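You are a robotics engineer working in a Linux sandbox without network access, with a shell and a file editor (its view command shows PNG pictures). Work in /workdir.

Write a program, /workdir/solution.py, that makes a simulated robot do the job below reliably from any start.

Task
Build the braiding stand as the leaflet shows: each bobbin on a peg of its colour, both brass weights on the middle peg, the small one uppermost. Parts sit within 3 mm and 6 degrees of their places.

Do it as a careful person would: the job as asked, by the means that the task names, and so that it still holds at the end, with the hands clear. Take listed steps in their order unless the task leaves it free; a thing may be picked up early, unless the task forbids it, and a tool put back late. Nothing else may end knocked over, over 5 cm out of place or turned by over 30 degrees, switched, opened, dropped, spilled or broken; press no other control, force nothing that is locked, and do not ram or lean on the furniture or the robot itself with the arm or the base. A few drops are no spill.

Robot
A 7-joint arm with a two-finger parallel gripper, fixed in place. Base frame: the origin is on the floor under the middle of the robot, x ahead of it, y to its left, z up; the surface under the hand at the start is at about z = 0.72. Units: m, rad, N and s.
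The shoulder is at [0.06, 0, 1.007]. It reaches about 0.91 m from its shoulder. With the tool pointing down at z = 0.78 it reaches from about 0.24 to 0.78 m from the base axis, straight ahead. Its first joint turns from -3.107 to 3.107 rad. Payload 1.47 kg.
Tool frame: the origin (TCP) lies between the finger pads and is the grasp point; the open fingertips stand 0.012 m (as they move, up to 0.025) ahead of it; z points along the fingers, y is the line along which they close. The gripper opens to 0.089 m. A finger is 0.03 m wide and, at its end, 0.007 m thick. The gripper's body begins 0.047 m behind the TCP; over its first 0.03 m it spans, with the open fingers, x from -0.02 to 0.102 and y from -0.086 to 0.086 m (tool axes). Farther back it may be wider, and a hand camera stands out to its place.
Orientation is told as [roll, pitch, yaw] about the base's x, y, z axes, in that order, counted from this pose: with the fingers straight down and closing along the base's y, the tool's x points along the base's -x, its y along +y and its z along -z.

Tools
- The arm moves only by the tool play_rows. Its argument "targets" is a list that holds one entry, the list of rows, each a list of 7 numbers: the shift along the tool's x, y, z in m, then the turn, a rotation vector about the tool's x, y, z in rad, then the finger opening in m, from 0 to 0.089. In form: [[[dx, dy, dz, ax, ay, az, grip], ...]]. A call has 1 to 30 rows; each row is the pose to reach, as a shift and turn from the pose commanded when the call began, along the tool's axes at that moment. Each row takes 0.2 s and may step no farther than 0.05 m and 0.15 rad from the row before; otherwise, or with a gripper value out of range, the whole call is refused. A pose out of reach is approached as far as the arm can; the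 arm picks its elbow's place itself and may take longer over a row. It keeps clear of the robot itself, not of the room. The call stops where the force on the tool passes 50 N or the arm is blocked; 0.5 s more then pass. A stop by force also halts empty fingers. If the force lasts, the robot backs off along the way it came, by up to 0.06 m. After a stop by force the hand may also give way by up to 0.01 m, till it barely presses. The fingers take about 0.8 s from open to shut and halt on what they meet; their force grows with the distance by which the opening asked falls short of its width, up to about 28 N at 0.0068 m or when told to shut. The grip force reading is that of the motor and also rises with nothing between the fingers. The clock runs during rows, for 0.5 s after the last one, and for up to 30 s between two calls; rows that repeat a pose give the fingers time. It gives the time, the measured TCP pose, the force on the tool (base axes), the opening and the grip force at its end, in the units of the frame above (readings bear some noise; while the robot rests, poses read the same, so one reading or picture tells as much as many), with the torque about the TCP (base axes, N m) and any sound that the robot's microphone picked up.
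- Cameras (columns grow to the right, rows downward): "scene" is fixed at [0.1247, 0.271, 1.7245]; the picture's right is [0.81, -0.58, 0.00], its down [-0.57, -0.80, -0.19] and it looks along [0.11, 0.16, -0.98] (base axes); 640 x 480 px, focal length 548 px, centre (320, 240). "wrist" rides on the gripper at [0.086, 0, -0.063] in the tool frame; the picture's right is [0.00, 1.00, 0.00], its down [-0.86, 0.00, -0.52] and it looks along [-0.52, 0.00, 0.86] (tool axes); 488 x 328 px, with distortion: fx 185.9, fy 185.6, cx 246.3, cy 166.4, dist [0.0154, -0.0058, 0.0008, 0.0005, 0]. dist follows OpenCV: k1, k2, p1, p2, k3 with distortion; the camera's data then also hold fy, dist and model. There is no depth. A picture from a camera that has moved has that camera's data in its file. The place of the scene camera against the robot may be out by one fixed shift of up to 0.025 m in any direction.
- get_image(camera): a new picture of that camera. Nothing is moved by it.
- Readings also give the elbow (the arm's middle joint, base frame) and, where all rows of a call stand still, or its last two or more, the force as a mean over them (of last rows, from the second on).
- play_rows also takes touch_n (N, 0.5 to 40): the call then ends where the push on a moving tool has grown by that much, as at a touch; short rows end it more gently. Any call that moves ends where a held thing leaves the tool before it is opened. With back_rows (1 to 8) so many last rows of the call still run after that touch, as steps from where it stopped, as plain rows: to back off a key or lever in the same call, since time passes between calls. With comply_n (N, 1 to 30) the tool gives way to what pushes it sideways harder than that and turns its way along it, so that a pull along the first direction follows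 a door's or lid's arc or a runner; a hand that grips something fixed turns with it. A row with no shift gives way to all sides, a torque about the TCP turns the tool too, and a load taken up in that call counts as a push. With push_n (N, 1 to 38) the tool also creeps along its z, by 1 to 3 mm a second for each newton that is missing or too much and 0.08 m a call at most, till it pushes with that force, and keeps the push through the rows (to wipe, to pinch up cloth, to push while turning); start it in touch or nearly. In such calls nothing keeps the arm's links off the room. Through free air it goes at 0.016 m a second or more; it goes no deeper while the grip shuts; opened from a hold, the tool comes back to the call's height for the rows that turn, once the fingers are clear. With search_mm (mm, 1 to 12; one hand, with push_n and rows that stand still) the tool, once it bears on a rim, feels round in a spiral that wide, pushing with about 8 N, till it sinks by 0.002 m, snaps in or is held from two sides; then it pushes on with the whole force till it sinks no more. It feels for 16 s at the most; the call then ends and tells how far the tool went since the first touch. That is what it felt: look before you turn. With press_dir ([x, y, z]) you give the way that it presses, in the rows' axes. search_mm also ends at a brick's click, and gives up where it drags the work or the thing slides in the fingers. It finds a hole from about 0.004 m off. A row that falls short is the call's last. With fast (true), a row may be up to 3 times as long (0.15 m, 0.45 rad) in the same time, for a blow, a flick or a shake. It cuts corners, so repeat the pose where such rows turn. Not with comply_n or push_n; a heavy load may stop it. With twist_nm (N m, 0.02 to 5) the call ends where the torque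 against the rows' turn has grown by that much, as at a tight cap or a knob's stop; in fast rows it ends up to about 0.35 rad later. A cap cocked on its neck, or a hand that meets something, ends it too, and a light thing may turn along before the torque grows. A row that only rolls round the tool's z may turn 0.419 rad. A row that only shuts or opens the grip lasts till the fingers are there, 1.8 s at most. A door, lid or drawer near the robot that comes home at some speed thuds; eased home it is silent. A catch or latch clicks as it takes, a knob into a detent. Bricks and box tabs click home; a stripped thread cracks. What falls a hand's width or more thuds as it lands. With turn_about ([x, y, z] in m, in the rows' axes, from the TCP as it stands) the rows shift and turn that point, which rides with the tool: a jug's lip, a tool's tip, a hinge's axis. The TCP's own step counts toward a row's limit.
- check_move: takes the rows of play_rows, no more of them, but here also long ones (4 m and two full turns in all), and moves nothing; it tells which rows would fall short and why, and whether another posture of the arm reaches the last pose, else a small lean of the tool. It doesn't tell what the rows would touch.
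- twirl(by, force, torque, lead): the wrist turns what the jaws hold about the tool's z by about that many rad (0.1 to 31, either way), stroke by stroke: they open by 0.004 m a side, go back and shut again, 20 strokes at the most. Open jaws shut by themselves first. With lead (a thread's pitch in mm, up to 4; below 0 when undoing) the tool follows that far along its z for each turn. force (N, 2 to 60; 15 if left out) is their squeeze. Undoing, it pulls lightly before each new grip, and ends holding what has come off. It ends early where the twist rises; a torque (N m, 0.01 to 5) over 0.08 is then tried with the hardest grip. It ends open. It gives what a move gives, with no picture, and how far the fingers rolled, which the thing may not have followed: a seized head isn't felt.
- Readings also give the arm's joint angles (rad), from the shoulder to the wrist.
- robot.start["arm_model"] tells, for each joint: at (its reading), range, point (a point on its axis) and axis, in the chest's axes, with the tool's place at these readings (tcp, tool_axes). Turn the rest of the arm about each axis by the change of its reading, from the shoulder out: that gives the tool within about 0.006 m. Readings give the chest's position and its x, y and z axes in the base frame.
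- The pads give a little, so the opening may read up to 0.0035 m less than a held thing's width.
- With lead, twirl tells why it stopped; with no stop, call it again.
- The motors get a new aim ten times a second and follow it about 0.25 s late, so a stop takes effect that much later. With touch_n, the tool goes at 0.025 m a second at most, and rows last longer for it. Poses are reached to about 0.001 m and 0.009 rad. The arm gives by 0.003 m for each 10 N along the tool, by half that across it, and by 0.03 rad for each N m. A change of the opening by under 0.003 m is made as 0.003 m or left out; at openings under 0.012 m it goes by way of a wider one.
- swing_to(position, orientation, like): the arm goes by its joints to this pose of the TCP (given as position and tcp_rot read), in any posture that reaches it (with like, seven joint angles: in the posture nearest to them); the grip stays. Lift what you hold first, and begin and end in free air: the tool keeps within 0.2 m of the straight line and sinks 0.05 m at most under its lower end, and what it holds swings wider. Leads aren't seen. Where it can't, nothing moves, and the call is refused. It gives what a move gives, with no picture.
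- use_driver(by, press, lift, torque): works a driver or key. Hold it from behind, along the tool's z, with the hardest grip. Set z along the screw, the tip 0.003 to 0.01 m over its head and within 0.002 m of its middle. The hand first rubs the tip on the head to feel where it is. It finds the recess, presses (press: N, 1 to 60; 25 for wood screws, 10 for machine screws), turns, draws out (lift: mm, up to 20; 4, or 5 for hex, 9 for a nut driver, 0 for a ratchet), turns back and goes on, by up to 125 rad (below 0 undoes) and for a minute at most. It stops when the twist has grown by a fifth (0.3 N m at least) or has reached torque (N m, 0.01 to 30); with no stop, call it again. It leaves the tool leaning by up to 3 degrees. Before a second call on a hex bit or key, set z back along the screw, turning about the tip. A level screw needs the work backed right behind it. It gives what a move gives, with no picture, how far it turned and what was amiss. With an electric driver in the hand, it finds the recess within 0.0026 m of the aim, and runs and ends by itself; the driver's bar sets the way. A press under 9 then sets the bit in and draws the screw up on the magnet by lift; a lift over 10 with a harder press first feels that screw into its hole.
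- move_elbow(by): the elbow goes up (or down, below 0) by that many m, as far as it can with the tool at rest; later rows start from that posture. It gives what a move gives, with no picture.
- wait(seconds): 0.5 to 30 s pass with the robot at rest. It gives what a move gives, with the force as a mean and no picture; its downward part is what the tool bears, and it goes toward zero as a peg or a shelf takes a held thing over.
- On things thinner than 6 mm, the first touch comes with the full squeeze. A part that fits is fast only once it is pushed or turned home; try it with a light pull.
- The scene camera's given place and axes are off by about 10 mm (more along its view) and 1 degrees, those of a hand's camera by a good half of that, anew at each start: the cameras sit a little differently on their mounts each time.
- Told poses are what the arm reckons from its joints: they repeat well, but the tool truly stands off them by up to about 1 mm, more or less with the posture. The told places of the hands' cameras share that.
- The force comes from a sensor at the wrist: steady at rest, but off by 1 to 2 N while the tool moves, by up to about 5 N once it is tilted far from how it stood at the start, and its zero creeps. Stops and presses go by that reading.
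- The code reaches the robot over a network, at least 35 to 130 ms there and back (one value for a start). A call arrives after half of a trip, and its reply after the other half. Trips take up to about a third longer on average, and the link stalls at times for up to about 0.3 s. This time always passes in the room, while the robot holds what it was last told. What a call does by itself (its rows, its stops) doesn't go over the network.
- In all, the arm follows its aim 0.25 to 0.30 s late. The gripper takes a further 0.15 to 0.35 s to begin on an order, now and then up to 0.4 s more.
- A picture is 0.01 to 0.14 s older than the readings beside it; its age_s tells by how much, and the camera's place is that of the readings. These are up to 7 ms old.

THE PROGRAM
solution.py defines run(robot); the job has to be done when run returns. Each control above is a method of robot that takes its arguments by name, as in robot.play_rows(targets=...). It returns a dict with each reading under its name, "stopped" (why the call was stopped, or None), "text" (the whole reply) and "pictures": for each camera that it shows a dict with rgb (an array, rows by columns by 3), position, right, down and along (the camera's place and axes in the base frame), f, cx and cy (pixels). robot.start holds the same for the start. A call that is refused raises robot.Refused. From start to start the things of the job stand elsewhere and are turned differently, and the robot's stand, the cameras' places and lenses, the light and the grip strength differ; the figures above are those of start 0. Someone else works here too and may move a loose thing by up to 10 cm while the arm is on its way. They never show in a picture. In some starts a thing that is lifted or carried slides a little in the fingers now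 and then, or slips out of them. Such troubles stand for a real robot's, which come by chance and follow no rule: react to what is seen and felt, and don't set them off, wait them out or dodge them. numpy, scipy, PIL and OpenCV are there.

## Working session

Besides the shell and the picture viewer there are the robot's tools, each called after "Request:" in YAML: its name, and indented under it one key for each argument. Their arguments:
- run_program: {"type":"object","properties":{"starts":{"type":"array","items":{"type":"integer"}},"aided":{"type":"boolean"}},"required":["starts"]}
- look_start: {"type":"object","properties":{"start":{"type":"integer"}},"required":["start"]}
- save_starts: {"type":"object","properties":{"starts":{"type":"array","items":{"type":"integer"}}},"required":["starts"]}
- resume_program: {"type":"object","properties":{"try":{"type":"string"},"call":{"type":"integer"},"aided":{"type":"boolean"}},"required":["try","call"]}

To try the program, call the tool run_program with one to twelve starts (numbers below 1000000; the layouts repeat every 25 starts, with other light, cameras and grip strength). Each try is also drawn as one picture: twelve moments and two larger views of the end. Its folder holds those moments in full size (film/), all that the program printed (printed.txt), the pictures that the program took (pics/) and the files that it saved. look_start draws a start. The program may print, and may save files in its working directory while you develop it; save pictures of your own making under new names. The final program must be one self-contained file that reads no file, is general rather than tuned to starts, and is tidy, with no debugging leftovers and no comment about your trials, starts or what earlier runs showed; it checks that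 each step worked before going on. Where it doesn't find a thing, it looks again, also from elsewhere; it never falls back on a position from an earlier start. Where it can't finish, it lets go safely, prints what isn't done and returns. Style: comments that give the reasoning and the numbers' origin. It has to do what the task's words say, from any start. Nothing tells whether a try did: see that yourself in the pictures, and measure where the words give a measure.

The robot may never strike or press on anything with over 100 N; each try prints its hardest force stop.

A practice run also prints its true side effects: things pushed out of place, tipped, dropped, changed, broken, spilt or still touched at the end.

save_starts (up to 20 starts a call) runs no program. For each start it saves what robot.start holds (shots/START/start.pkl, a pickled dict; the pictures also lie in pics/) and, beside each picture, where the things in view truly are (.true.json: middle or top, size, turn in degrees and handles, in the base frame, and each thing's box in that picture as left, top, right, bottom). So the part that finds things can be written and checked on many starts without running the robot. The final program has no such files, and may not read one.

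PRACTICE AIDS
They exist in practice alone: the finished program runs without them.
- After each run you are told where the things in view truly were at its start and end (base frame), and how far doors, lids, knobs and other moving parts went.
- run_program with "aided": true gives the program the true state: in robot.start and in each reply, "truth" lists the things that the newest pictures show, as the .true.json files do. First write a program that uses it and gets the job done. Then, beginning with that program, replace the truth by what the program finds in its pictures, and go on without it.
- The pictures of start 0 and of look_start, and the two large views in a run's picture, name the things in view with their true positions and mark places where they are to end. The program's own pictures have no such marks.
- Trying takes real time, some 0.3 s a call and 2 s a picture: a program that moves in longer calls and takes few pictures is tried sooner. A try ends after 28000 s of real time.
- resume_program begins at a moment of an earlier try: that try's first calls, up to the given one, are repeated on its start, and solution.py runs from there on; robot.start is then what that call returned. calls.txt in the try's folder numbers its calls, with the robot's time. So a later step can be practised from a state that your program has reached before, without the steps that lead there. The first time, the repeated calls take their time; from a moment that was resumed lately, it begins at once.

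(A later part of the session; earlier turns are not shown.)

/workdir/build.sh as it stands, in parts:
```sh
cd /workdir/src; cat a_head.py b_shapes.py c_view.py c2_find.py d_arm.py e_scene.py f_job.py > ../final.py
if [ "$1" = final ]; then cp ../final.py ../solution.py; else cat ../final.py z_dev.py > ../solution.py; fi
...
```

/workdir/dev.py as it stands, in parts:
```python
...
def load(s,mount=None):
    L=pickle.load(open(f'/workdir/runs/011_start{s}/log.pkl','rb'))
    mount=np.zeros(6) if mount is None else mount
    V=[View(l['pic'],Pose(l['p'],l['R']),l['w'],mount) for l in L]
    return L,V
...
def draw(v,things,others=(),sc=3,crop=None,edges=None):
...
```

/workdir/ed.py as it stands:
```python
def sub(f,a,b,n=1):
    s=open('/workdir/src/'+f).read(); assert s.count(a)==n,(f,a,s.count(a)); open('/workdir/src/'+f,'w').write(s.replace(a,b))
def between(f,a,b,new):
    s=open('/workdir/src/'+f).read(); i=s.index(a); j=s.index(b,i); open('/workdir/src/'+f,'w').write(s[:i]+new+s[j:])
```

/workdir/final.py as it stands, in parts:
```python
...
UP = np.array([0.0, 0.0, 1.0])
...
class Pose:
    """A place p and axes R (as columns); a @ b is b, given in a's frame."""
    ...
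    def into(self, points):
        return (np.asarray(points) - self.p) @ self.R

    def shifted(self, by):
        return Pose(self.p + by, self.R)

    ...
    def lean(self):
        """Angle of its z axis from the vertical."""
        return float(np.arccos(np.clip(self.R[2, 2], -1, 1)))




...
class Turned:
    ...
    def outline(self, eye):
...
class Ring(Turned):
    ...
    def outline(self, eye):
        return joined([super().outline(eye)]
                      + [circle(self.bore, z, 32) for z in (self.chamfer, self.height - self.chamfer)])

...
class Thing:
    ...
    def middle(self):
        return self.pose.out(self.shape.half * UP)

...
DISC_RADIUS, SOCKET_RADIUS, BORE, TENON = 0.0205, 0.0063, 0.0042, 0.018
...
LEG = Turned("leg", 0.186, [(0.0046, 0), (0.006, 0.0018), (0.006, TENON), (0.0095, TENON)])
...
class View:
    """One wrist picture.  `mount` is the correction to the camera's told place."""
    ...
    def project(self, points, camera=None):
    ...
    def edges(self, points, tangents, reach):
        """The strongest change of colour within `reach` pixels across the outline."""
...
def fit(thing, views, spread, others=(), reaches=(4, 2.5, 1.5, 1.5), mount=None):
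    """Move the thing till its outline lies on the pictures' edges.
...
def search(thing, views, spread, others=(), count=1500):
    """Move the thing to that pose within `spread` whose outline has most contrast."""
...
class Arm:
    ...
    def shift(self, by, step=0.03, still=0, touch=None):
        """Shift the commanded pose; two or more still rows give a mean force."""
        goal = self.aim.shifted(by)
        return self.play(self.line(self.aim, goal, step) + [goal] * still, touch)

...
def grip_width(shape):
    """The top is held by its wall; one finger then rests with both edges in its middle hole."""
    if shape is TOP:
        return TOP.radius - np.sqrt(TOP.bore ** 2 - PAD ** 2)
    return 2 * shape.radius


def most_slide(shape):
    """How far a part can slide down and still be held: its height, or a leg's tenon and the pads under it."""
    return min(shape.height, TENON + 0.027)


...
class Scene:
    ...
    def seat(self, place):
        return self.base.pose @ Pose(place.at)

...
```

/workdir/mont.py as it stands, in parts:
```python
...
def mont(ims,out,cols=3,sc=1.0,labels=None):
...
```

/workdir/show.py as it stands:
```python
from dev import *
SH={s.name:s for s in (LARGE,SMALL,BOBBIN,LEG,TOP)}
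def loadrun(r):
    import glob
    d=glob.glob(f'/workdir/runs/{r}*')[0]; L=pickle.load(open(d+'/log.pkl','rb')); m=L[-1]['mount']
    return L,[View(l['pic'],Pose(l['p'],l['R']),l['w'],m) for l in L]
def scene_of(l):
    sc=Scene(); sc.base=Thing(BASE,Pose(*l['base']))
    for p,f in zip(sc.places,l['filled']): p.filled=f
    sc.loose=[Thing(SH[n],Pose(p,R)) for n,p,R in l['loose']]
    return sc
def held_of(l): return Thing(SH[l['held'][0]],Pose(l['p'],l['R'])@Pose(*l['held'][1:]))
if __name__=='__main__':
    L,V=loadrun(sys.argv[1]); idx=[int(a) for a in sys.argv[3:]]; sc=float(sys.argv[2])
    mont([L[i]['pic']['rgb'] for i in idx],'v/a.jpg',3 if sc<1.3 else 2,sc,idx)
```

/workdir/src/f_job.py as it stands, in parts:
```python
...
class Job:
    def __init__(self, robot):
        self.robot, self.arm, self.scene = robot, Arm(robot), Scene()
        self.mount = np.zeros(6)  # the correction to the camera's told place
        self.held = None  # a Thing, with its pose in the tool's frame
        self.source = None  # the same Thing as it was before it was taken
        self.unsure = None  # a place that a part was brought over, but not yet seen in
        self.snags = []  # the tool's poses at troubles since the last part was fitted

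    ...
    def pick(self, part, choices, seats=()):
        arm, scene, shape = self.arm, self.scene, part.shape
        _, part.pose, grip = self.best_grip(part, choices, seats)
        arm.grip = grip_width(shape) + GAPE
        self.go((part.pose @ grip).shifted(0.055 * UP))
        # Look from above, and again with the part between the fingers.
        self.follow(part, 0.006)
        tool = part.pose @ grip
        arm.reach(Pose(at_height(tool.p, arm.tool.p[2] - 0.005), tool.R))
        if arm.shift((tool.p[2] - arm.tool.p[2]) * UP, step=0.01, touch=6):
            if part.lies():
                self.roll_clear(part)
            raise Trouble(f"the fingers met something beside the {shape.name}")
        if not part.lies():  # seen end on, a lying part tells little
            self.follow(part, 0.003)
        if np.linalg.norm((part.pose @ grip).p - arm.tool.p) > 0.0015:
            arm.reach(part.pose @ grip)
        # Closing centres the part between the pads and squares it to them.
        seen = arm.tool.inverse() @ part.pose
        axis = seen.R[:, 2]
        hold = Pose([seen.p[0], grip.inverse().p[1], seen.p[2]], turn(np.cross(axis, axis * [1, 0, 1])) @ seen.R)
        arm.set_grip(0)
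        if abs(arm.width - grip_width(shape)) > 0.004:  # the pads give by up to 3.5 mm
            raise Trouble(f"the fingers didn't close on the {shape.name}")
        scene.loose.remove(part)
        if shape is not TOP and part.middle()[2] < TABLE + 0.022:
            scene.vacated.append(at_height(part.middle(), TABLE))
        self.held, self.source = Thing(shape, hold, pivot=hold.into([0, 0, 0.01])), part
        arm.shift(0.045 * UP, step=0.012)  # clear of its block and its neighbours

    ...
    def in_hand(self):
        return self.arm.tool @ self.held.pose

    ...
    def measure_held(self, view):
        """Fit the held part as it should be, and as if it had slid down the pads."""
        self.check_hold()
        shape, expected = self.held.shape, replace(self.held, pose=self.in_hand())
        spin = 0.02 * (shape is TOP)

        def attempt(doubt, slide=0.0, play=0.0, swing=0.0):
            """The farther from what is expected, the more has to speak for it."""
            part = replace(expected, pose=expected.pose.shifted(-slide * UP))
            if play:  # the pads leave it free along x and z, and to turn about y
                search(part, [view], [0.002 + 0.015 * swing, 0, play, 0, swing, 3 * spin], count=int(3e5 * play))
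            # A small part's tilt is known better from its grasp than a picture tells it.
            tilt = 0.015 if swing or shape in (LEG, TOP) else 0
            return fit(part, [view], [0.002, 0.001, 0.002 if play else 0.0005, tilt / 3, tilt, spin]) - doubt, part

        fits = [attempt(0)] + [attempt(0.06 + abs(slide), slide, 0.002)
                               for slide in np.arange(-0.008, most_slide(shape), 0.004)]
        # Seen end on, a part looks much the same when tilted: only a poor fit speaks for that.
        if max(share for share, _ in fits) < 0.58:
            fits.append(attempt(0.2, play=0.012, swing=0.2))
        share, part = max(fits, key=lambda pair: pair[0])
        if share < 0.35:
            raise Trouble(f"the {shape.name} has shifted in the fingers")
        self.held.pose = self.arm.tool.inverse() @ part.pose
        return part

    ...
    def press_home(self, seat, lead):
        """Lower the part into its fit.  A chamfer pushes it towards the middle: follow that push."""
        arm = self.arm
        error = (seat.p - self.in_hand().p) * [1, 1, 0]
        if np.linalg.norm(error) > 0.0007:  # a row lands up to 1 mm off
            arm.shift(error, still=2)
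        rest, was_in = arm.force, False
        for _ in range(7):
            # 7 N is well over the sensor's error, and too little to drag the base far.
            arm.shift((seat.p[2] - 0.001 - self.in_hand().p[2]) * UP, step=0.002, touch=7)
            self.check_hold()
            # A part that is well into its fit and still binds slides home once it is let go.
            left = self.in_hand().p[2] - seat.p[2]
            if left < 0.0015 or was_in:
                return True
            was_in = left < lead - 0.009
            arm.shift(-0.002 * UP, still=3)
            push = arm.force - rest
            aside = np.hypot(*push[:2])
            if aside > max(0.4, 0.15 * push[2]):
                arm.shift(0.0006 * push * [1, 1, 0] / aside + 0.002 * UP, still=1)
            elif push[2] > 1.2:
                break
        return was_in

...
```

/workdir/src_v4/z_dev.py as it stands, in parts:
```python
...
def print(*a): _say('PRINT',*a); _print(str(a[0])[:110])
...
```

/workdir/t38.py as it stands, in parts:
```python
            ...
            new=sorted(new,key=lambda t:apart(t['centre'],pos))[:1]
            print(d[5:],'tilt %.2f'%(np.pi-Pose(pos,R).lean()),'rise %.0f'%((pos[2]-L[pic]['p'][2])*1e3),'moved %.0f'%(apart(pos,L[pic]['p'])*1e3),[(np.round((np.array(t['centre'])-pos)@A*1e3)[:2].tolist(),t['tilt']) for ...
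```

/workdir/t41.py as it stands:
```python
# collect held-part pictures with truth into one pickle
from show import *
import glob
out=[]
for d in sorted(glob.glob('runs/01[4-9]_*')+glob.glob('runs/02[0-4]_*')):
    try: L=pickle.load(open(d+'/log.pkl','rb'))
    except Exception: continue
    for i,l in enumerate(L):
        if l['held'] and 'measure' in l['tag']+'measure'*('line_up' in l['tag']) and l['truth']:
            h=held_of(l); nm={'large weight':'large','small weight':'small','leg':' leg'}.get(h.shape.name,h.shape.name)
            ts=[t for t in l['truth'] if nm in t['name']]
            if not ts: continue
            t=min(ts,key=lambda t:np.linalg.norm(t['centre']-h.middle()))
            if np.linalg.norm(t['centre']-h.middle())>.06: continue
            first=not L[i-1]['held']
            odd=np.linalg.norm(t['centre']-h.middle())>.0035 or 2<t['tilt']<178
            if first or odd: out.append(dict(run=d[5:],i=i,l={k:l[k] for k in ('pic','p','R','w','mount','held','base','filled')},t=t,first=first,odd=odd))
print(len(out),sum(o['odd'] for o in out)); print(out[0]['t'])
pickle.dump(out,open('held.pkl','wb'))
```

View /workdir/runs/027_start87/film.png

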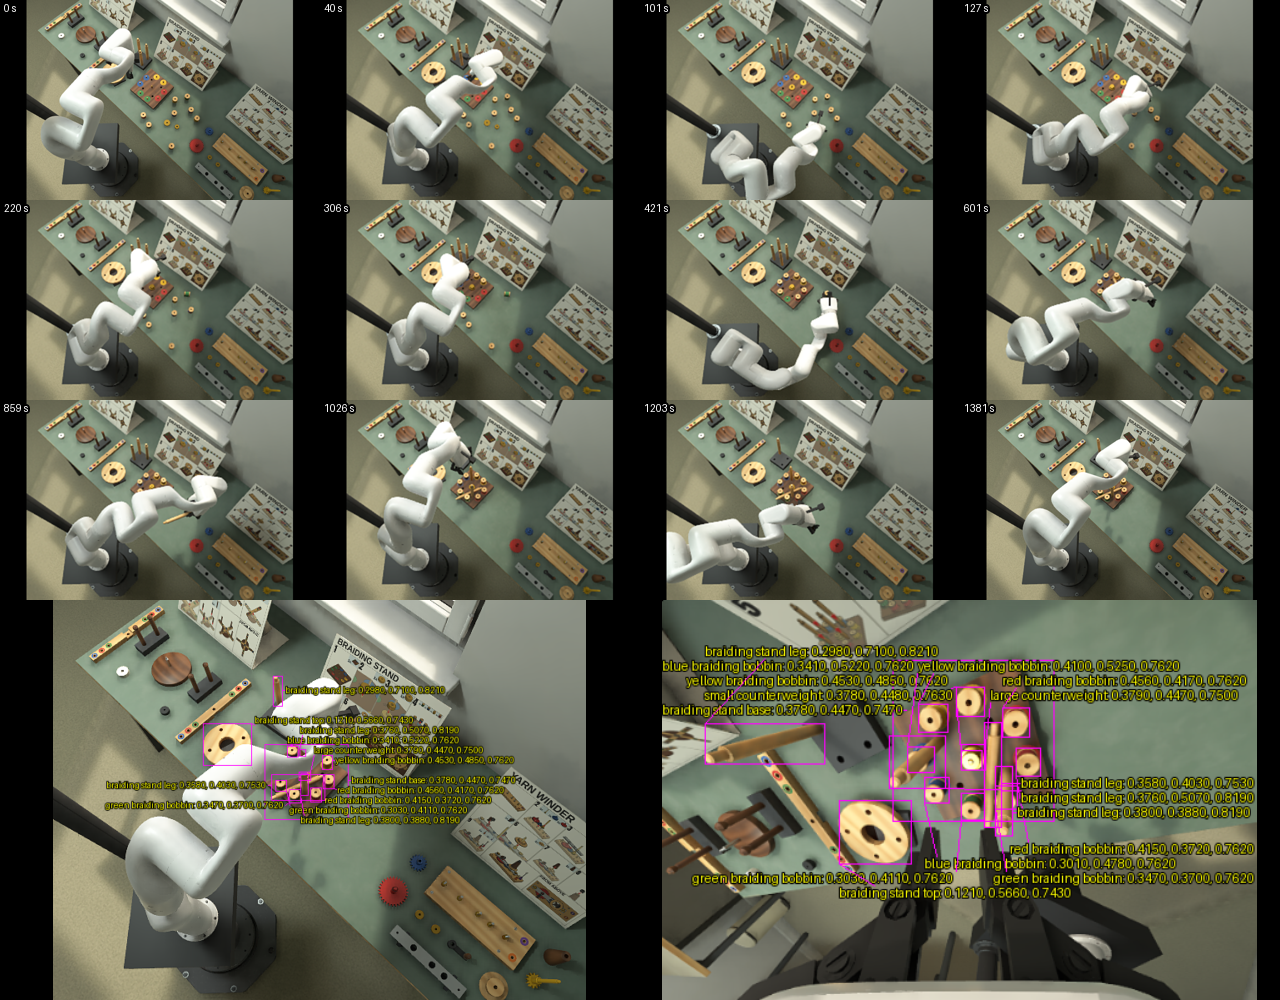

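```bash
cd /workdir && awk '$1>935' runs/027_start87/dev.txt | grep -v "view_from\|survey\|attempt" | cut -c1-165 | sed -n 1,135p
```

```text
 935.1 #445 27 travel<put [355.3, 505.2, 943.7] F [-0.6, 1.1, -2.3] w 18.5 q [1.6, 0.3, -0.3, 2.1, -1.4, 1.0, 2.2]  
 935.1 #446 PIC 129 look<measure<line_up<put
 935.1      true held - believed [-1.1, -0.5, 2.7] tilt 180 braiding stand leg
 935.1      held change [0.3, 0.0, 1.3] [-2.0, 9.9, 0.0]
 935.1      fit base follow_base 1.0 moved [0.8, 0.5, 0.0] turn [0.0, -0.0, -1.2]
 936.8 #447 4 reach<line_up<put [355.3, 504.4, 897.1] F [-1.1, 0.9, -2.3] w 18.5 q6 0.94  
 936.8 #448 PIC 130 look<measure<line_up<put
 936.8      true held - believed [-0.2, -0.0, 2.0] tilt 179 braiding stand leg
 936.8      held change [-0.4, -0.0, 1.0] [0.9, -5.4, -0.0]
 936.8      fit base follow_base 0.97 moved [-0.3, -0.4, 0.0] turn [-0.0, -0.0, 1.0]
 938.3 #449 3 reach<line_up<put [355.3, 504.4, 896.5] F [-1.5, 0.5, -2.3] w 18.5 q6 0.94  
 938.3   == PRESS seat [375.8, 506.7, 726.0] tilt 1.15 twist -0.92
 941.5 #450 13 shift<press_home [355.9, 504.4, 872.2] F [-1.0, 0.3, -2.1] w 18.5 q6 0.93  
 941.5   == HOME True leg calls 1 off [0.3, 0.6, -0.9]
 942.7 #451 1 set_grip<release<put [355.9, 504.4, 872.2] F [-1.0, 0.4, -1.8] w 30.7 q6 0.93  
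 944.5 #452 6 shift<release<put [355.9, 503.4, 921.6] F [-1.5, 0.4, -1.7] w 30.7 q6 0.95  
 944.5 #453 PIC 131 look<put
 944.5      fit base follow_base 0.99 moved [0.0, 0.2, 0.0] turn [0.0, 0.0, 0.3]
 944.5      fit leg sits 0.81 moved [0.5, 0.2, 0.0] turn [0.0, 0.0, 0.0]
 944.5 ==== PICK leg [349.5, 666.9, 728.0] r 0.73
 949.6 #454 21 travel<pick [349.3, 667.6, 948.7] F [0.1, -0.7, -1.5] w 36.7 q [0.9, 0.7, 0.3, 1.3, -0.3, 0.8, 0.1]  
 949.6 #455 PIC 132 look<follow<pick
 949.6      fit leg locate 0.82 moved [0.6, -0.6, -0.0] turn [0.0, -0.0, -0.0]
 950.5 #456 1 reach<pick [349.3, 666.3, 942.7] F [-0.1, -0.1, -1.4] w 36.7 q6 0.77  
 953.0 #457 5 shift<pick [349.6, 666.2, 893.4] F [0.0, -0.3, -1.0] w 36.7 q6 0.66  
 953.0 #458 PIC 133 look<follow<pick
 953.0      fit leg locate 0.76 moved [-0.2, -0.0, -0.0] turn [0.0, 0.0, -0.0]
 954.5 #459 1 set_grip<pick [349.6, 666.2, 893.5] F [0.0, -0.3, -0.8] w 18.7 q6 0.66  
 955.9 #460 4 shift<pick [348.9, 665.7, 938.9] F [0.0, 0.0, -1.6] w 18.7 q6 0.76  
 962.4 #461 29 travel<put [380.5, 387.9, 959.9] F [-0.1, 0.2, -1.2] w 18.7 q [0.6, -0.1, 0.3, 2.3, 0.0, 0.5, 0.1]  
 962.4 #462 PIC 134 look<measure<line_up<put
 962.4      true held - believed [0.2, -0.0, -0.5] tilt 0 braiding stand leg
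 962.4      held change [-1.0, 0.6, -0.4] [-1.1, -3.6, -0.0]
 962.4      fit base follow_base 0.95 moved [-0.8, -0.4, -0.0] turn [-0.0, -0.0, -0.3]
 964.1 #463 4 reach<line_up<put [380.1, 388.1, 914.7] F [-0.1, -0.2, -1.6] w 18.7 q6 0.39  
 964.1 #464 PIC 135 look<measure<line_up<put
 964.1      true held - believed [1.2, 1.0, 0.1] tilt 0 braiding stand leg
 964.1      held change [0.3, 0.1, 0.3] [-0.4, -0.2, -0.0]
 964.1      fit base follow_base 0.95 moved [0.0, 0.2, 0.0] turn [-0.0, -0.0, 0.9]
 965.6 #465 3 reach<line_up<put [380.1, 388.2, 915.0] F [-0.2, -0.4, -1.2] w 18.7 q6 0.39  
 965.6   == PRESS seat [379.3, 388.0, 726.0] tilt 0.4 twist -0.06
 966.8 #466 3 shift<press_home [381.3, 388.2, 914.9] F [-0.4, -0.3, -1.4] w 18.7 q6 0.39  
 970.0 #467 13 shift<press_home [381.6, 388.1, 891.6] F [0.0, -0.5, -0.8] w 18.7 q6 0.31  
 970.0   == HOME True leg calls 2 off [1.1, 0.7, 0.1]
 971.1 #468 1 set_grip<release<put [381.2, 388.1, 890.8] F [-0.1, -0.6, -0.5] w 30.7 q6 0.31  
 972.9 #469 6 shift<release<put [380.9, 388.1, 941.0] F [-0.6, 0.2, -1.2] w 30.7 q6 0.46  
 972.9 #470 PIC 136 look<put
 972.9      fit base follow_base 0.94 moved [0.2, -0.1, -0.0] turn [0.0, 0.0, 0.6]
 972.9      fit leg sits 0.79 moved [-0.0, -0.1, -0.0] turn [0.0, 0.0, -0.0]
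 972.9 ==== PICK leg [259.0, 663.9, 728.0] r 0.69
 977.0 #471 16 travel<pick [258.6, 664.0, 946.9] F [0.1, -0.1, -1.2] w 36.7 q [1.0, 0.5, 0.4, 1.5, -0.4, 0.7, 0.3]  
 977.0 #472 PIC 137 look<follow<pick
 977.0      fit leg locate 0.82 moved [0.2, 0.4, -0.0] turn [0.0, 0.0, 0.0]
 977.9 #473 1 reach<pick [259.7, 662.6, 941.5] F [0.2, -0.3, -1.0] w 36.7 q6 0.71  
 980.4 #474 5 shift<pick [258.8, 662.2, 893.3] F [-0.3, -0.4, -0.6] w 36.7 q6 0.60  
 980.4 #475 PIC 138 look<follow<pick
 980.4      fit leg locate 0.73 moved [-0.1, -0.1, 0.0] turn [0.0, 0.0, -0.0]
 981.9 #476 1 set_grip<pick [259.0, 662.0, 893.2] F [-0.2, -0.3, -0.8] w 18.7 q6 0.59  
 983.3 #477 4 shift<pick [259.3, 662.1, 938.3] F [-0.1, -0.2, -1.7] w 18.7 q6 0.69  
 988.5 #478 22 travel<put [436.8, 450.4, 962.1] F [-0.6, -0.4, -1.6] w 18.7 q [0.6, 0.2, 0.3, 2.0, -0.1, 0.6, 0.2]  
 988.5 #479 PIC 139 look<measure<line_up<put
 988.5      true held - believed [-0.3, 0.8, 0.2] tilt 1 braiding stand leg
 988.5      held change [-1.3, 0.6, -41.3] [4.6, 45.0, -0.0]
 988.5      fit base follow_base 0.88 moved [0.3, -0.1, -0.0] turn [-0.0, -0.0, -1.7]
 990.0 #480 3 reach<line_up<put [436.4, 448.0, 956.1] F [-0.4, -0.1, -1.6] w 18.7 q6 0.49  
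 990.0 #481 PIC 140 look<measure<line_up<put
 990.0      true held - believed [2.1, 1.4, 41.3] tilt 2 braiding stand leg
 990.0      held change [-0.1, -0.1, 0.3] [1.0, 3.6, 0.0]
 990.0      fit base follow_base 0.89 moved [0.1, -0.1, -0.0] turn [-0.0, 0.0, 1.5]
 991.5 #482 3 reach<line_up<put [436.3, 447.8, 955.0] F [-0.5, -0.1, -1.2] w 18.7 q6 0.48  
 991.5   == PRESS seat [437.0, 449.3, 726.0] tilt 0.45 twist -0.05
 992.7 #483 3 shift<press_home [434.9, 447.8, 954.8] F [-0.7, -0.1, -1.5] w 18.7 q6 0.48  
 995.6 #484 12 shift<press_home [434.8, 447.5, 930.4] F [-0.4, -0.3, -1.5] w 18.7 q6 0.42  
 995.6   == HOME True leg calls 2 off [-0.8, -0.9, -1.7]
 996.8 #485 1 set_grip<release<put [434.9, 447.7, 930.9] F [-0.4, -0.4, -1.3] w 30.7 q6 0.42  
 998.6 #486 6 shift<release<put [434.4, 448.1, 980.7] F [-0.7, -0.1, -1.2] w 30.7 q6 0.55  
 998.6 #487 PIC 141 look<put
 998.6      fit base follow_base 0.9 moved [0.1, 0.1, 0.0] turn [-0.0, -0.0, -0.9]
 998.6      fit leg sits 0.35 moved [-3.1, -1.9, -0.0] turn [-0.0, 0.0, -0.0]
 998.6 PRINT Looking again: the leg doesn't sit in its place
 999.9 #488 1 set_grip<release<empty_hand [434.4, 448.0, 980.7] F [-0.6, 0.0, -1.2] w 42.8 q6 0.55  
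1001.7 #489 6 shift<release<empty_hand [434.5, 448.0, 1031.1] F [-0.1, -0.2, -1.2] w 42.8 q6 0.69  
1035.8      fit base follow_base 0.91 moved [-0.3, 0.0, 0.0] turn [-0.0, -0.0, -0.4]
1035.8 STOCK [('top', 0.12, 0.566), ('legL', 0.356, 0.403, 0.753), ('leg', 0.297, 0.71)]
1035.8 ==== PICK leg [271.5, 365.1, 752.0] r 0.42
1059.2 #508 30 travel<pick [413.3, 423.6, 857.5] F [0.3, -0.3, -0.4] w 36.7 q [0.6, 0.4, 0.3, 2.0, 0.1, 0.8, 0.3]  
1059.9 #509 1 travel<pick [414.0, 424.2, 833.5] F [0.0, -0.8, 4.9] w 36.7 q [0.6, 0.4, 0.3, 2.0, 0.1, 0.7, 0.3]  
1059.9 #510 PIC 151 look<follow<pick<move
1059.9      fit leg locate 0.59 moved [0.3, -1.2, -0.0] turn [-0.0, -0.0, 4.7]
1060.8 #511 1 reach<pick [412.2, 423.5, 833.6] F [0.4, -1.0, 11.6] w 36.7 q6 0.70  
1061.9 #512 6 shift<pick [413.0, 424.5, 833.8] F [0.3, 0.2, 0.6] w 36.7 q6 0.71 STOP stopped in row 2: the force on the tool changed by as much as was aske 
1062.7 #513 1 shift<roll_clear<pick [412.9, 424.1, 857.6] F [0.2, -0.5, -0.4] w 36.7 q6 0.76  
1064.1 #514 1 set_grip<roll_clear<pick [413.3, 424.3, 858.0] F [0.1, -0.5, -0.2] w 0.0 q6 0.76  
1065.5 #515 3 reach<roll_clear<pick [423.2, 431.0, 832.0] F [0.4, 0.1, -0.5] w 0.0 q6 0.73 STOP stopped in row 3: the force on the tool passed its limit at 55 N (the
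1065.5 PRINT Looking again: stopped in row 3: the force on the tool passed its limit at 55 N (the readings are from after the stop)
1066.7 #516 1 set_grip<release<empty_hand [423.4, 430.7, 834.4] F [0.3, -0.1, 1.7] w 12.0 q6 0.72  
1068.5 #517 6 shift<release<empty_hand [422.6, 430.3, 883.0] F [-0.3, -0.2, -0.5] w 12.0 q6 0.83  
1103.2      fit base follow_base 0.9 moved [-0.0, 0.0, 0.0] turn [-0.0, -0.0, -0.3]
1103.2 STOCK [('top', 0.12, 0.566), ('legL', 0.357, 0.403, 0.753), ('leg', 0.297, 0.71)]
1103.2 ==== PICK leg [271.6, 365.0, 751.9] r 0.42
1125.2 #536 30 travel<pick [413.0, 423.6, 856.8] F [-0.4, -0.7, -0.1] w 37.2 q [0.6, 0.4, 0.2, 2.0, 0.1, 0.8, 0.3]  
1126.0 #537 1 travel<pick [413.9, 424.2, 833.8] F [-0.8, 0.0, 4.4] w 37.2 q [0.6, 0.4, 0.2, 2.0, 0.1, 0.7, 0.3]  
1126.0 #538 PIC 161 look<follow<pick<move
1126.0      fit leg locate 0.6 moved [1.1, -1.0, 0.0] turn [-0.1, -0.0, 6.9]
1126.9 #539 1 reach<pick [412.3, 423.7, 833.7] F [1.0, -0.5, 12.9] w 37.2 q6 0.70  
1128.0 #540 6 shift<pick [412.8, 423.7, 833.7] F [0.1, -0.1, 0.3] w 37.2 q6 0.71 STOP stopped in row 2: the force on the tool changed by as much as was aske 
1128.9 #541 1 shift<roll_clear<pick [413.0, 423.4, 858.7] F [0.3, 0.0, -0.7] w 37.2 q6 0.76  
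1130.3 #542 1 set_grip<roll_clear<pick [413.1, 423.4, 858.7] F [0.3, 0.0, -0.5] w 0.0 q6 0.76  
1131.7 #543 3 reach<roll_clear<pick [421.8, 433.5, 832.1] F [-0.5, -0.1, -1.0] w 9.2 q6 0.73 STOP stopped in row 3: the force on the tool passed its limit at 55 N (t
1131.7 PRINT Looking again: stopped in row 3: the force on the tool passed its limit at 55 N (the readings are from after the stop)
1133.1 #544 1 set_grip<release<empty_hand [422.4, 433.6, 833.6] F [-0.1, -0.2, -0.3] w 21.3 q6 0.72  
1134.8 #545 6 shift<release<empty_hand [421.5, 433.1, 883.8] F [0.1, -0.3, -1.0] w 21.3 q6 0.83  
1169.0      fit base follow_base 0.91 moved [0.2, -0.1, 0.0] turn [-0.0, -0.0, -0.2]
1169.0 STOCK [('top', 0.12, 0.566), ('legL', 0.357, 0.403, 0.753), ('leg', 0.298, 0.71)]
1169.0 ==== PICK leg [271.7, 365.0, 751.8] r 0.42
1189.5 #564 30 travel<pick [413.4, 423.6, 857.2] F [-0.1, 0.1, 0.0] w 36.7 q [0.6, 0.3, 0.2, 2.0, 0.1, 0.7, 0.3]  
1190.3 #565 1 travel<pick [414.0, 424.1, 833.9] F [-0.3, -0.3, 5.7] w 36.7 q [0.6, 0.4, 0.2, 2.0, 0.1, 0.7, 0.3]  
1190.3 #566 PIC 171 look<follow<pick<move
1190.3      fit leg locate 0.57 moved [0.4, -0.8, 0.0] turn [-0.0, -0.0, 1.2]
1191.2 #567 1 reach<pick [413.2, 423.1, 833.4] F [-0.4, -0.6, 12.4] w 36.7 q6 0.70  
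1192.3 #568 6 shift<pick [414.1, 424.1, 833.5] F [0.0, 0.1, 0.7] w 36.7 q6 0.71 STOP stopped in row 2: the force on the tool changed by as much as was aske 
1193.1 #569 1 shift<roll_clear<pick [413.8, 423.8, 857.1] F [0.2, 0.1, -0.4] w 36.7 q6 0.76  
1194.4 #570 1 set_grip<roll_clear<pick [414.1, 424.6, 858.1] F [-0.1, 0.1, -0.2] w 0.0 q6 0.76  
1195.8 #571 3 reach<roll_clear<pick [423.8, 428.3, 830.5] F [0.4, 0.4, -1.2] w 0.0 q6 0.73 STOP stopped in row 3: the force on the tool passed its limit at 54 N (the
1195.8 PRINT Looking again: stopped in row 3: the force on the tool passed its limit at 54 N (the readings are from after the stop)
1197.0 #572 1 set_grip<release<empty_hand [424.5, 429.1, 833.9] F [0.4, -0.3, 1.5] w 12.0 q6 0.72  
1198.8 #573 6 shift<release<empty_hand [424.5, 428.5, 883.2] F [0.1, -0.1, -1.0] w 12.0 q6 0.83  
1233.1      fit base follow_base 0.9 moved [-0.1, 0.1, 0.0] turn [-0.0, -0.0, 0.2]
1233.1 STOCK [('top', 0.12, 0.566), ('legL', 0.357, 0.403, 0.753), ('leg', 0.297, 0.71)]
1233.1 ==== PICK leg [271.5, 365.4, 752.0] r 0.42
1253.8 #592 30 travel<pick [413.1, 423.8, 857.2] F [-0.3, 0.3, -0.2] w 36.7 q [0.6, 0.3, 0.2, 2.0, 0.1, 0.8, 0.3]  
1254.6 #593 1 travel<pick [414.2, 423.9, 833.6] F [-0.2, -0.7, 4.7] w 36.7 q [0.6, 0.4, 0.2, 2.0, 0.2, 0.7, 0.3]  
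1254.6 #594 PIC 181 look<follow<pick<move
1254.6      fit leg locate 0.56 moved [0.3, -1.1, -0.0] turn [-0.0, -0.0, 3.8]
1255.5 #595 1 reach<pick [412.4, 423.0, 833.3] F [1.0, -0.6, 11.1] w 36.7 q6 0.70  
```

```bash
cd /workdir && cat > e1.py <<'E'
from ed import *
between('f_job.py','''        fits = [attempt(0)] + [attempt''','        # Seen end on','''        slides = np.arange(-2, most_slide(shape) / 0.004) * 0.004
        if shape is LEG:  # its sides fit at any slide, but the opening tells whether its shoulder is in the pads
            over = expected.pose.into(self.arm.tool.p)[2] + slides - (LEG.height - TENON)
            slides = slides[over < 0.028 if self.arm.width > grip_width(LEG) - 0.004 else over > 0.014]
        fits = [attempt(0)] * (0 in slides) + [attempt(0.06 + abs(slide), slide, 0.002) for slide in slides]
''')
sub('f_job.py','''        self.source = None  # the same Thing as it was before it was taken
''','''        self.grasp = None  # that pose as it was when the fingers closed
        self.source = None  # the same Thing as it was before it was taken
''')
sub('f_job.py','''        self.held, self.source = Thing(shape, hold, pivot=hold.into([0, 0, 0.01])), part
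''','''        self.held, self.grasp, self.source = Thing(shape, hold, pivot=hold.into([0, 0, 0.01])), hold, part
''')
sub('f_job.py','''            # 7 N is well over the sensor's error, and too little to drag the base far.
            arm.shift((seat.p[2] - 0.001 - self.in_hand().p[2]) * UP, step=0.002, touch=7)
''','''            # Far enough for a part that only seems to have slid.  7 N is well
            # over the sensor's error, and too little to drag the base far.
            foot = max(self.in_hand().p[2], (arm.tool @ self.grasp).p[2])
            arm.shift((seat.p[2] - 0.001 - foot) * UP, step=0.002, touch=7)
''')
E
python e1.py; awk '$1>988.4&&$1<988.6' runs/027_start87/dev.txt | grep attempt | awk '{printf "%s/%s ",$5,$9}'; echo; grep -h "true held" runs/027*/dev.txt | python3 -c "
import sys,re
for l in sys.stdin:
    m=re.search(r'\[(.*), (.*), (.*)\] tilt (\d+) (.*)',l); x,y,z,t=map(float,m.groups()[:4])
    if abs(z)>3 or 178>t>2: print(m.group(5).split()[-1],x,y,z,int(t),end=' | ')
"; echo; for s in 84 88 89 90; do echo == $s; grep -B7 "PRINT Looking again: the" runs/027_start$s/dev.txt | grep -v "attempt\|roll_clear" | cut -c1-150; done
```

```text
0.65/-0.4] 0.61/-4.1] 0.65/-3.2] 0.64/-0.8] 0.64/1.5] 0.68/-1.4] 0.65/-2.7] 0.68/-1.9] 0.73/0.4] 0.7/-0.0] 0.79/0.9] 0.78/0.2] 0.75/0.8] 0.83/1.0] 0.82/3.4] 
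leg -1.1 -0.2 -9.1 0 | top -0.6 1.2 -6.6 11 | leg 0.1 -0.2 -7.6 0 | leg 1.5 3.0 17.2 0 | leg 0.6 1.0 8.7 0 | leg 0.3 0.9 3.9 0 | leg 2.1 1.4 41.3 2 | leg 2.9 -0.9 14.4 0 | leg 2.1 -0.3 4.3 1 | leg 4.3 -2.3 17.0 0 | leg -1.1 0.8 -8.4 1 | leg 4.5 -1.3 29.4 0 | leg 0.6 0.5 4.8 179 | leg 1.6 -0.1 15.7 1 | leg 2.5 -0.5 16.1 1 | leg 2.6 -0.0 18.6 0 | leg 0.5 -0.1 19.8 3 | leg -0.5 0.5 15.2 3 | leg 3.3 -0.6 15.8 0 | leg 1.9 0.6 15.5 0 | leg -0.2 0.7 3.2 0 | 
== 84
 706.7      held change [-0.4, -0.5, 1.1] [7.7, 1.4, -0.0]
 706.7      fit base follow_base 0.0 moved [0.0, 0.0, 0.0] turn [0.0, 0.0, 0.0]
 706.7 PRINT Looking again: the base is not where it was
--
1032.9 PRINT Looking again: the top has shifted in the fingers
== 88
 818.9 #413 4 shift<press_home [429.7, -17.1, 909.1] F [0.1, 0.6, 7.8] w 18.7 q6 0.45  
 818.9   == HOME True leg calls 2 off [1.9, 1.0, 1.6]
 820.5 #414 1 set_grip<release<put [429.4, -17.1, 909.0] F [0.6, 0.2, 1.5] w 30.4 q6 0.45  
 822.4 #415 6 shift<release<put [428.3, -17.1, 954.8] F [0.4, 0.4, 1.2] w 30.4 q6 0.63  
 822.4 #416 PIC 131 look<put
 822.4      fit base follow_base 0.78 moved [0.1, 0.2, 0.0] turn [-0.0, -0.0, -2.0]
 822.4      fit leg sits 0.29 moved [-3.4, 2.9, -0.0] turn [-0.0, 0.0, 0.0]
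 822.4 PRINT Looking again: the leg doesn't sit in its place
--
1014.9 #507 13 shift<press_home [426.5, -16.7, 926.9] F [0.5, 0.4, 1.3] w 18.7 q6 0.47  
1014.9   == HOME True leg calls 1 off [0.2, -0.6, -1.3]
1016.2 #508 1 set_grip<release<put [426.6, -16.2, 927.1] F [0.7, 0.4, 1.3] w 30.8 q6 0.47  
1018.0 #509 6 shift<release<put [426.0, -16.1, 977.3] F [0.7, 0.3, 1.1] w 30.8 q6 0.66  
1018.0 #510 PIC 161 look<put
1018.0      fit base follow_base 0.69 moved [-0.2, 0.3, 0.0] turn [-0.0, -0.0, -1.3]
1018.0      fit leg sits 0.28 moved [-1.7, 2.5, -0.0] turn [0.0, 0.0, -0.0]
1018.0 PRINT Looking again: the leg doesn't sit in its place
--
1055.9 #530 PIC 170 look<survey
1055.9      fit base follow_base 0.74 moved [0.1, -0.3, -0.0] turn [-0.0, -0.0, 1.5]
1055.9 STOCK [('top', 0.38, 0.226), ('legL', 0.373, -0.084, 0.719)]
1055.9 ==== PICK leg [378.2, -176.5, 723.1] r 0.36
1069.3 #531 14 travel<pick [377.1, -149.9, 796.8] F [-0.5, -0.3, 0.5] w 36.3 q [1.2, -0.3, -1.8, 2.5, -0.1, 0.7, -2.1]  
1069.3 #532 PIC 171 look<follow<pick<move
1069.3      fit leg locate 0.2 moved [1.7, 0.2, -0.0] turn [-0.0, 0.3, 6.7]
1069.3 PRINT Looking again: the leg is not where it was
== 89
  90.0 #33 19 shift<press_home [361.9, 366.6, 773.3] F [-0.5, 0.6, -0.4] w 39.2 q6 0.35  
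  90.0   == HOME True large weight calls 1 off [-0.1, 0.1, -0.3]
  91.2 #34 1 set_grip<release<put [362.0, 366.8, 772.1] F [-0.3, 0.6, -0.2] w 51.5 q6 0.35  
  93.1 #35 6 shift<release<put [361.3, 366.2, 822.3] F [-0.2, 0.8, -0.6] w 51.5 q6 0.40  
  93.1 #36 PIC 14 look<put
  93.1      fit base follow_base 0.99 moved [-0.2, 0.1, 0.0] turn [-0.0, -0.0, -0.2]
  93.1      fit large weight sits 0.34 moved [-0.2, 0.3, -0.0] turn [0.0, -0.0, 0.0]
  93.1 PRINT Looking again: the large weight doesn't sit in its place
--
 750.3 PRINT Looking again: the fingers met something beside the leg
--
 844.9 PRINT Looking again: the fingers met something beside the leg
--
 931.4 PRINT Looking again: the fingers met something beside the leg
--
1034.3 PRINT Looking again: the fingers met something beside the leg
== 90
 683.0 #384 PIC 119 look<survey
 683.0      fit base follow_base 0.9 moved [0.1, 0.0, -0.0] turn [-0.0, -0.0, 1.0]
 683.0 STOCK [('top', 0.321, 0.387), ('legL', 0.397, 0.128, 0.737)]
 683.0 ==== PICK leg [384.9, 35.5, 732.3] r 0.33
 704.1 #385 19 travel<pick [404.4, 193.1, 818.0] F [-0.3, -0.7, 0.6] w 36.9 q [1.5, 0.2, -0.9, 2.3, -0.1, 0.9, -0.8]  
 704.1 #386 PIC 120 look<follow<pick<move
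 704.1      fit leg locate 0.0 moved [0.0, 0.0, 0.0] turn [0.0, 0.0, 0.0]
 704.1 PRINT Looking again: the leg is not where it was
```

```bash
cd /workdir && sed -i "s#glob.glob('runs/01\[4-9\]_\*')+glob.glob('runs/02\[0-4\]_\*')#glob.glob('runs/02[5-7]_*')#; s#held.pkl#held2.pkl#; s#if first or odd#if h.shape is LEG#" t41.py && python t41.py && cat > t46.py <<'E'
from show import *
D=pickle.load(open('held2.pkl','rb')); ims=[]; tags=[]
for k,o in enumerate(D):
    l=o['l']
    if not o['first']: continue
    v=View(l['pic'],Pose(l['p'],l['R']),l['w'],l['mount']); h=held_of(l); out=[]
    for off in np.arange(-.008,.046,.004):
        p=replace(h,pose=h.pose.shifted(-off*UP)); s=fit(p,[v],[.002,.001,.002,.005,.015,0]); out.append((s,(p.middle()-o['t']['centre'])[2]*1e3))
    best=max(out); near=max(x for x in out+[(0,0)] if abs(x[1])<3)
    if abs(best[1])>3:
        print(o['run'][1:3],o['run'][9:],o['i'],'tilt %.2f'%(np.pi-v.tool.lean()),' '.join('%2d/%d'%(s*100,z) for s,z in out))
        h.pose=h.pose.shifted(o['t']['centre']-h.middle()); h.pose=h.pose.shifted([0,0,0]); fit(h,[v],[.002,.001,.0005,.005,.015,0])
        ims.append(draw(v,[h],sc=4,crop=130)); tags.append(o['run'][9:]+' %d'%o['i'])
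print(sum(o['first'] for o in D))
mont(ims[:6],'v/a.jpg',3,.8,tags[:6])
E
python t46.py
```

```text
130 41
{'name': 'braiding stand leg', 'centre': [0.335, 0.355, 0.886], 'size': [0.019, 0.019, 0.186], 'yaw': -71.0, 'tilt': 0, 'foot_top_z': [0.793, 0.98]}
25 74 67 tilt 0.40 62/39 67/34 62/33 55/28 86/18 88/15 89/12 91/9 86/6 85/2 96/-2 98/-4 88/-8 88/-10
25 81 62 tilt 0.40 32/47 55/41 72/37 70/32 75/28 72/24 75/21 75/18 77/15 77/10 85/5 83/2 83/0 67/-2
25 82 67 tilt 0.40 55/38 52/30 57/28 70/23 70/17 72/16 68/7 83/3 83/2 83/1 63/0 65/-5 62/-7 58/-13
27 86 125 tilt 0.40 80/-8 75/-9 73/-11 71/-16 76/-20 82/-23 75/-27 63/-32 58/-37 61/-40 59/-46 60/-46 63/-53 60/-56
27 87 139 tilt 0.39 62/2 65/0 65/-1 67/-4 65/-9 70/-15 71/-19 73/-21 70/-22 81/-27 77/-33 80/-37 82/-40 63/-45
27 88 123 tilt 0.40 72/0 77/-2 74/0 76/-7 80/-11 83/-15 78/-19 78/-20 79/-23 76/-30 70/-35 73/-38 65/-41 57/-45
27 88 129 tilt 0.39 63/9 59/0 68/-5 68/-9 64/-12 70/-16 63/-21 68/-24 65/-27 74/-30 69/-37 72/-39 76/-42 68/-46
27 88 159 tilt 0.40 56/15 52/5 54/3 63/-3 63/-4 74/-12 75/-17 74/-19 70/-20 70/-25 74/-27 65/-30 71/-37 75/-40
27 90 96 tilt 0.40 62/-6 66/-13 66/-15 68/-18 69/-21 69/-25 61/-29 50/-36 46/-39 47/-44 47/-47 42/-53 45/-56 42/-61
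27 90 132 tilt 0.40 77/-7 76/-9 74/-11 76/-15 75/-20 67/-26 69/-29 54/-34 58/-40 55/-42 55/-45 56/-52 57/-55 56/-61
27 91 95 tilt 0.40 75/-6 80/-7 78/-11 75/-12 77/-16 66/-22 63/-29 66/-32 59/-37 58/-39 58/-40 58/-49 59/-51 61/-56
62
```

View /workdir/v/a.jpg

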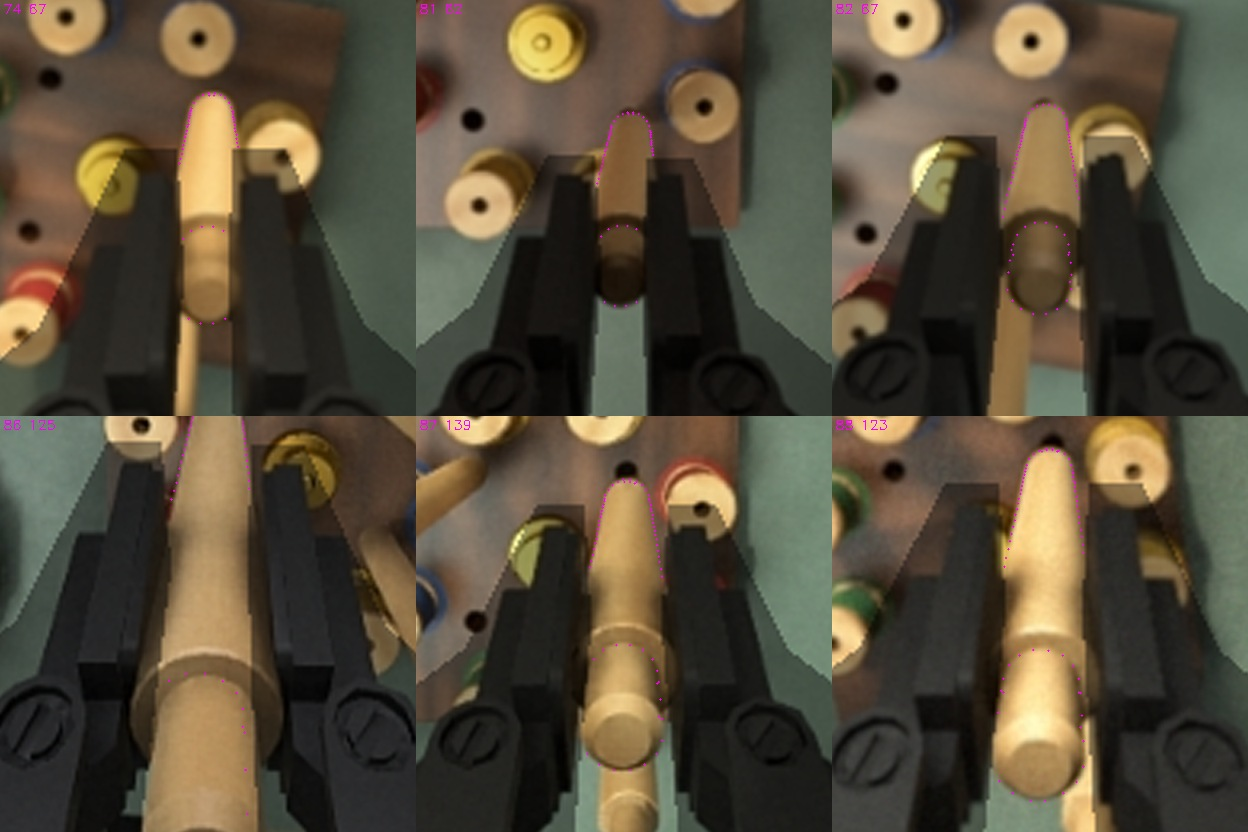

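```bash
cd /workdir && cat > t47.py <<'E'
from show import *
import copy
D=[o for f in ('held.pkl','held2.pkl') for o in pickle.load(open(f,'rb')) if o['l']['held'][0]=='leg' and o['first']]
def variant(idx):
    s=copy.deepcopy(LEG)
    for i in idx: s.corners[[i,-1-i]]=True
    return s
def endshare(p,v,tol):
    pts,tg=v.outline(p); m=pts[:,2]>LEG.height-TENON-.001
    if m.sum()<3: return 0,0
    P=p.pose.out(pts[m]); e,n,f=v.edges(P,tg[m]@p.pose.R.T,tol+.5)
    return (f&(abs(((e-v.project(P))*n).sum(1))<tol)).sum(),m.sum()
A={}
for name,idx in (('0',()),('3',(3,)),('13',(1,3)),('03',(0,3)),('013',(0,1,3))):
    sh=variant(idx); A[name]=[]
    for o in D:
        l=o['l']; v=View(l['pic'],Pose(l['p'],l['R']),l['w'],l['mount']); h=held_of(l); h.shape=sh; out=[]
        slides=np.arange(-5,11.25)*.004; over=h.pose.into(v.tool.p)[2]+slides-(LEG.height-TENON)
        for off in slides[over<.028 if l['w']>.015 else over>.014]:
            p=replace(h,pose=h.pose.shifted(-off*UP)); s=fit(p,[v],[.002,.001,.002,.005,.015,0])
            out.append((off,(p.middle()-o['t']['centre'])[2],s,*endshare(p,v,1.)))
        A[name].append(np.array(out))
pickle.dump((D,A),open('held_l.pkl','wb'))
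E
time python t47.py; cat > t48.py <<'E'
from show import *
D,A=pickle.load(open('held_l.pkl','rb')); print(len(D))
for name in A:
  for rn,rule in (('share',lambda a:a[:,2]),('end',lambda a:a[:,3]/np.maximum(a[:,4],12)),('both',lambda a:a[:,2]+.5*a[:,3]/np.maximum(a[:,4],12))):
    for c,b in ((.06,1),(.06,4),(.12,4)):
        bad=[]
        for o,a in zip(D,A[name]):
            k=np.argmax(rule(a)-c*(a[:,0]!=0)-b*abs(a[:,0]))
            if abs(a[k,1])>.004: bad.append(('!' if a[k,0] else '')+'%d'%(a[k,1]*1e3)+'s'*(np.pi-Pose(o['l']['p'],o['l']['R']).lean()>.9))
        print(name,rn,c,b,len(bad),' '.join(bad))
E
python t48.py
```

```text
247
0 share 0.06 1 17 !7 14 !16 !12 !15 !16 !15 !-16 !17 !-8 !-15 !-4 !5 !-27 !-15 !21 !-17
0 share 0.06 4 13 !7 14 !-16 -13 -5 16 !-4 !5 22 12 -5 !-12 -15
0 share 0.12 4 17 5 14 15 -13 -5 16 7 !-4 !5 22 12 7 -5 !-12 -15 -11 -11
0 end 0.06 1 20 !-15 !-25 !14 !14 !16 !12 !15 !17 !16 !15 !17 !-38 !9 -5 !20 !-7 !-4 !5 -5 !-4
0 end 0.06 4 17 !-15 !14 !16 !12 !15 !12 !16 !15 !17 !-8 -5 !20 !-7 !-4 !5 -5 !-4
0 end 0.12 4 14 14 !16 !12 !15 !12 !16 !15 !-8 -5 !-7 !-4 !5 12 -5
0 both 0.06 1 19 !7 !13 !14 !16 !12 !15 !17 !16 !15 !17 !-8 !9 -5 !13 !-4 !5 !-27 -5 !-19
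0 both 0.06 4 16 !7 !14 14 !16 !12 !15 !12 !16 !15 !-8 -5 !-7 !-4 !5 -5 !-12
0 both 0.12 4 13 14 !16 !12 !15 !12 !16 !15 !-8 -5 !-4 !5 -5 !-12
3 share 0.06 1 16 !5 !17 -4 !16 !12 !15 !13 !16 !15 !17 -4 !-4 !-6 !-25 !-31 !-12
3 share 0.06 4 10 -4 13 -4 !7 19 7 !-6 22 -4 !-12
3 share 0.12 4 18 -4 5 13 14 -13 -4 !7 19 7 !-6 22 14 12 -4 !-12 -14 -11 -11
3 end 0.06 1 19 !14 -4 !17 !-10 !16 !17 !18 !15 !17 !16 !17 !18 -4 !20 !14 !17 !-5 -4 !22
3 end 0.06 4 15 !14 -4 !-10 !16 !17 !18 !15 !17 !16 -4 !20 !-7 !-5 -4 !22
3 end 0.12 4 11 !14 -4 !16 !17 !15 !17 !16 -4 !-5 -4 !22
3 both 0.06 1 19 !5 -4 !14 !16 !17 !18 !15 !17 !16 !15 !17 -4 !20 !14 !-4 !-6 !-25 -4 !-12
3 both 0.06 4 13 !5 -4 !16 !12 !18 !15 !17 !16 -4 !20 !-6 -4 !-12
3 both 0.12 4 11 !5 -4 !16 !12 !15 !17 !16 -4 !-6 -4 !-12
13 share 0.06 1 9 !16 !-16 -6 !-5 !6 !-26 !-20 !-16 !-12
13 share 0.06 4 7 14 -6 !-5 !6 !-16 !-12 -14
13 share 0.12 4 13 5 14 5 -6 -13 19 !-5 22 12 12 -14 -11 -11
13 end 0.06 1 8 !14 !-10 !16 !16 !16 -6 !17 !-5
13 end 0.06 4 4 !14 !16 -6 !-5
13 end 0.12 4 2 -6 !-5
13 both 0.06 1 8 !14 !-10 !16 !16 !16 -6 !-5 !-12
13 both 0.06 4 4 !16 -6 !-5 !-12
13 both 0.12 4 3 -6 !-5 !-12
03 share 0.06 1 18 !9 4 4 !14 !13 !13 !18 !-14 !17 4 !20 !16 !17 !13 !-4 !6 !-32 !-17
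03 share 0.06 4 12 4 4 !13 !13 13 4 !17 4 !16 !17 !6 12
03 share 0.12 4 14 4 4 13 4 -13 4 !6 14 12 11 -13 -11 -9 -11
03 end 0.06 1 11 !-10 4 !14 !20 !13 !17 !20 !14 !17 !4 !-4
03 end 0.06 4 11 !-10 4 !14 !20 !17 4 !20 !17 !4 !-4 !4
03 end 0.12 4 8 !-10 4 4 !20 4 !20 !-4 !4
03 both 0.06 1 17 !14 4 !14 !13 !14 !13 !17 !18 !17 4 !20 !16 !17 !17 !4 !-4 !-32
03 both 0.06 4 13 !-10 4 !14 !13 !13 !17 4 !20 !17 !17 !4 !-4 !6
03 both 0.12 4 6 4 4 4 !20 !-4 !6
013 share 0.06 1 21 !6 4 !17 !12 !13 !34 !16 !18 !-16 !15 4 !20 !21 !17 !17 !-4 !6 !6 !-18 !-31 !-12
013 share 0.06 4 14 4 !13 !15 -12 4 !-4 !6 !6 12 -11 !-16 !-12 -11 -10
013 share 0.12 4 16 4 13 4 -12 4 !-4 !6 !6 15 12 10 -11 12 -11 -10 -11
013 end 0.06 1 13 !14 !20 !-12 !16 !17 !21 !18 !-16 !15 4 !20 !16 !17
013 end 0.06 4 6 !14 !20 !-12 4 !20 !17
013 end 0.12 4 5 4 !20 -12 4 !20
013 both 0.06 1 18 !14 !17 !20 !13 !16 !17 !21 !18 !15 4 !20 !16 !21 !17 !17 !-4 !-31 !-12
013 both 0.06 4 11 !14 !13 !18 !15 4 !20 !21 !17 !-4 !-16 !-12
013 both 0.12 4 7 4 !15 -12 4 !20 !-4 12
real	3m25.250s
user	3m15.968s
sys	0m1.582s
```

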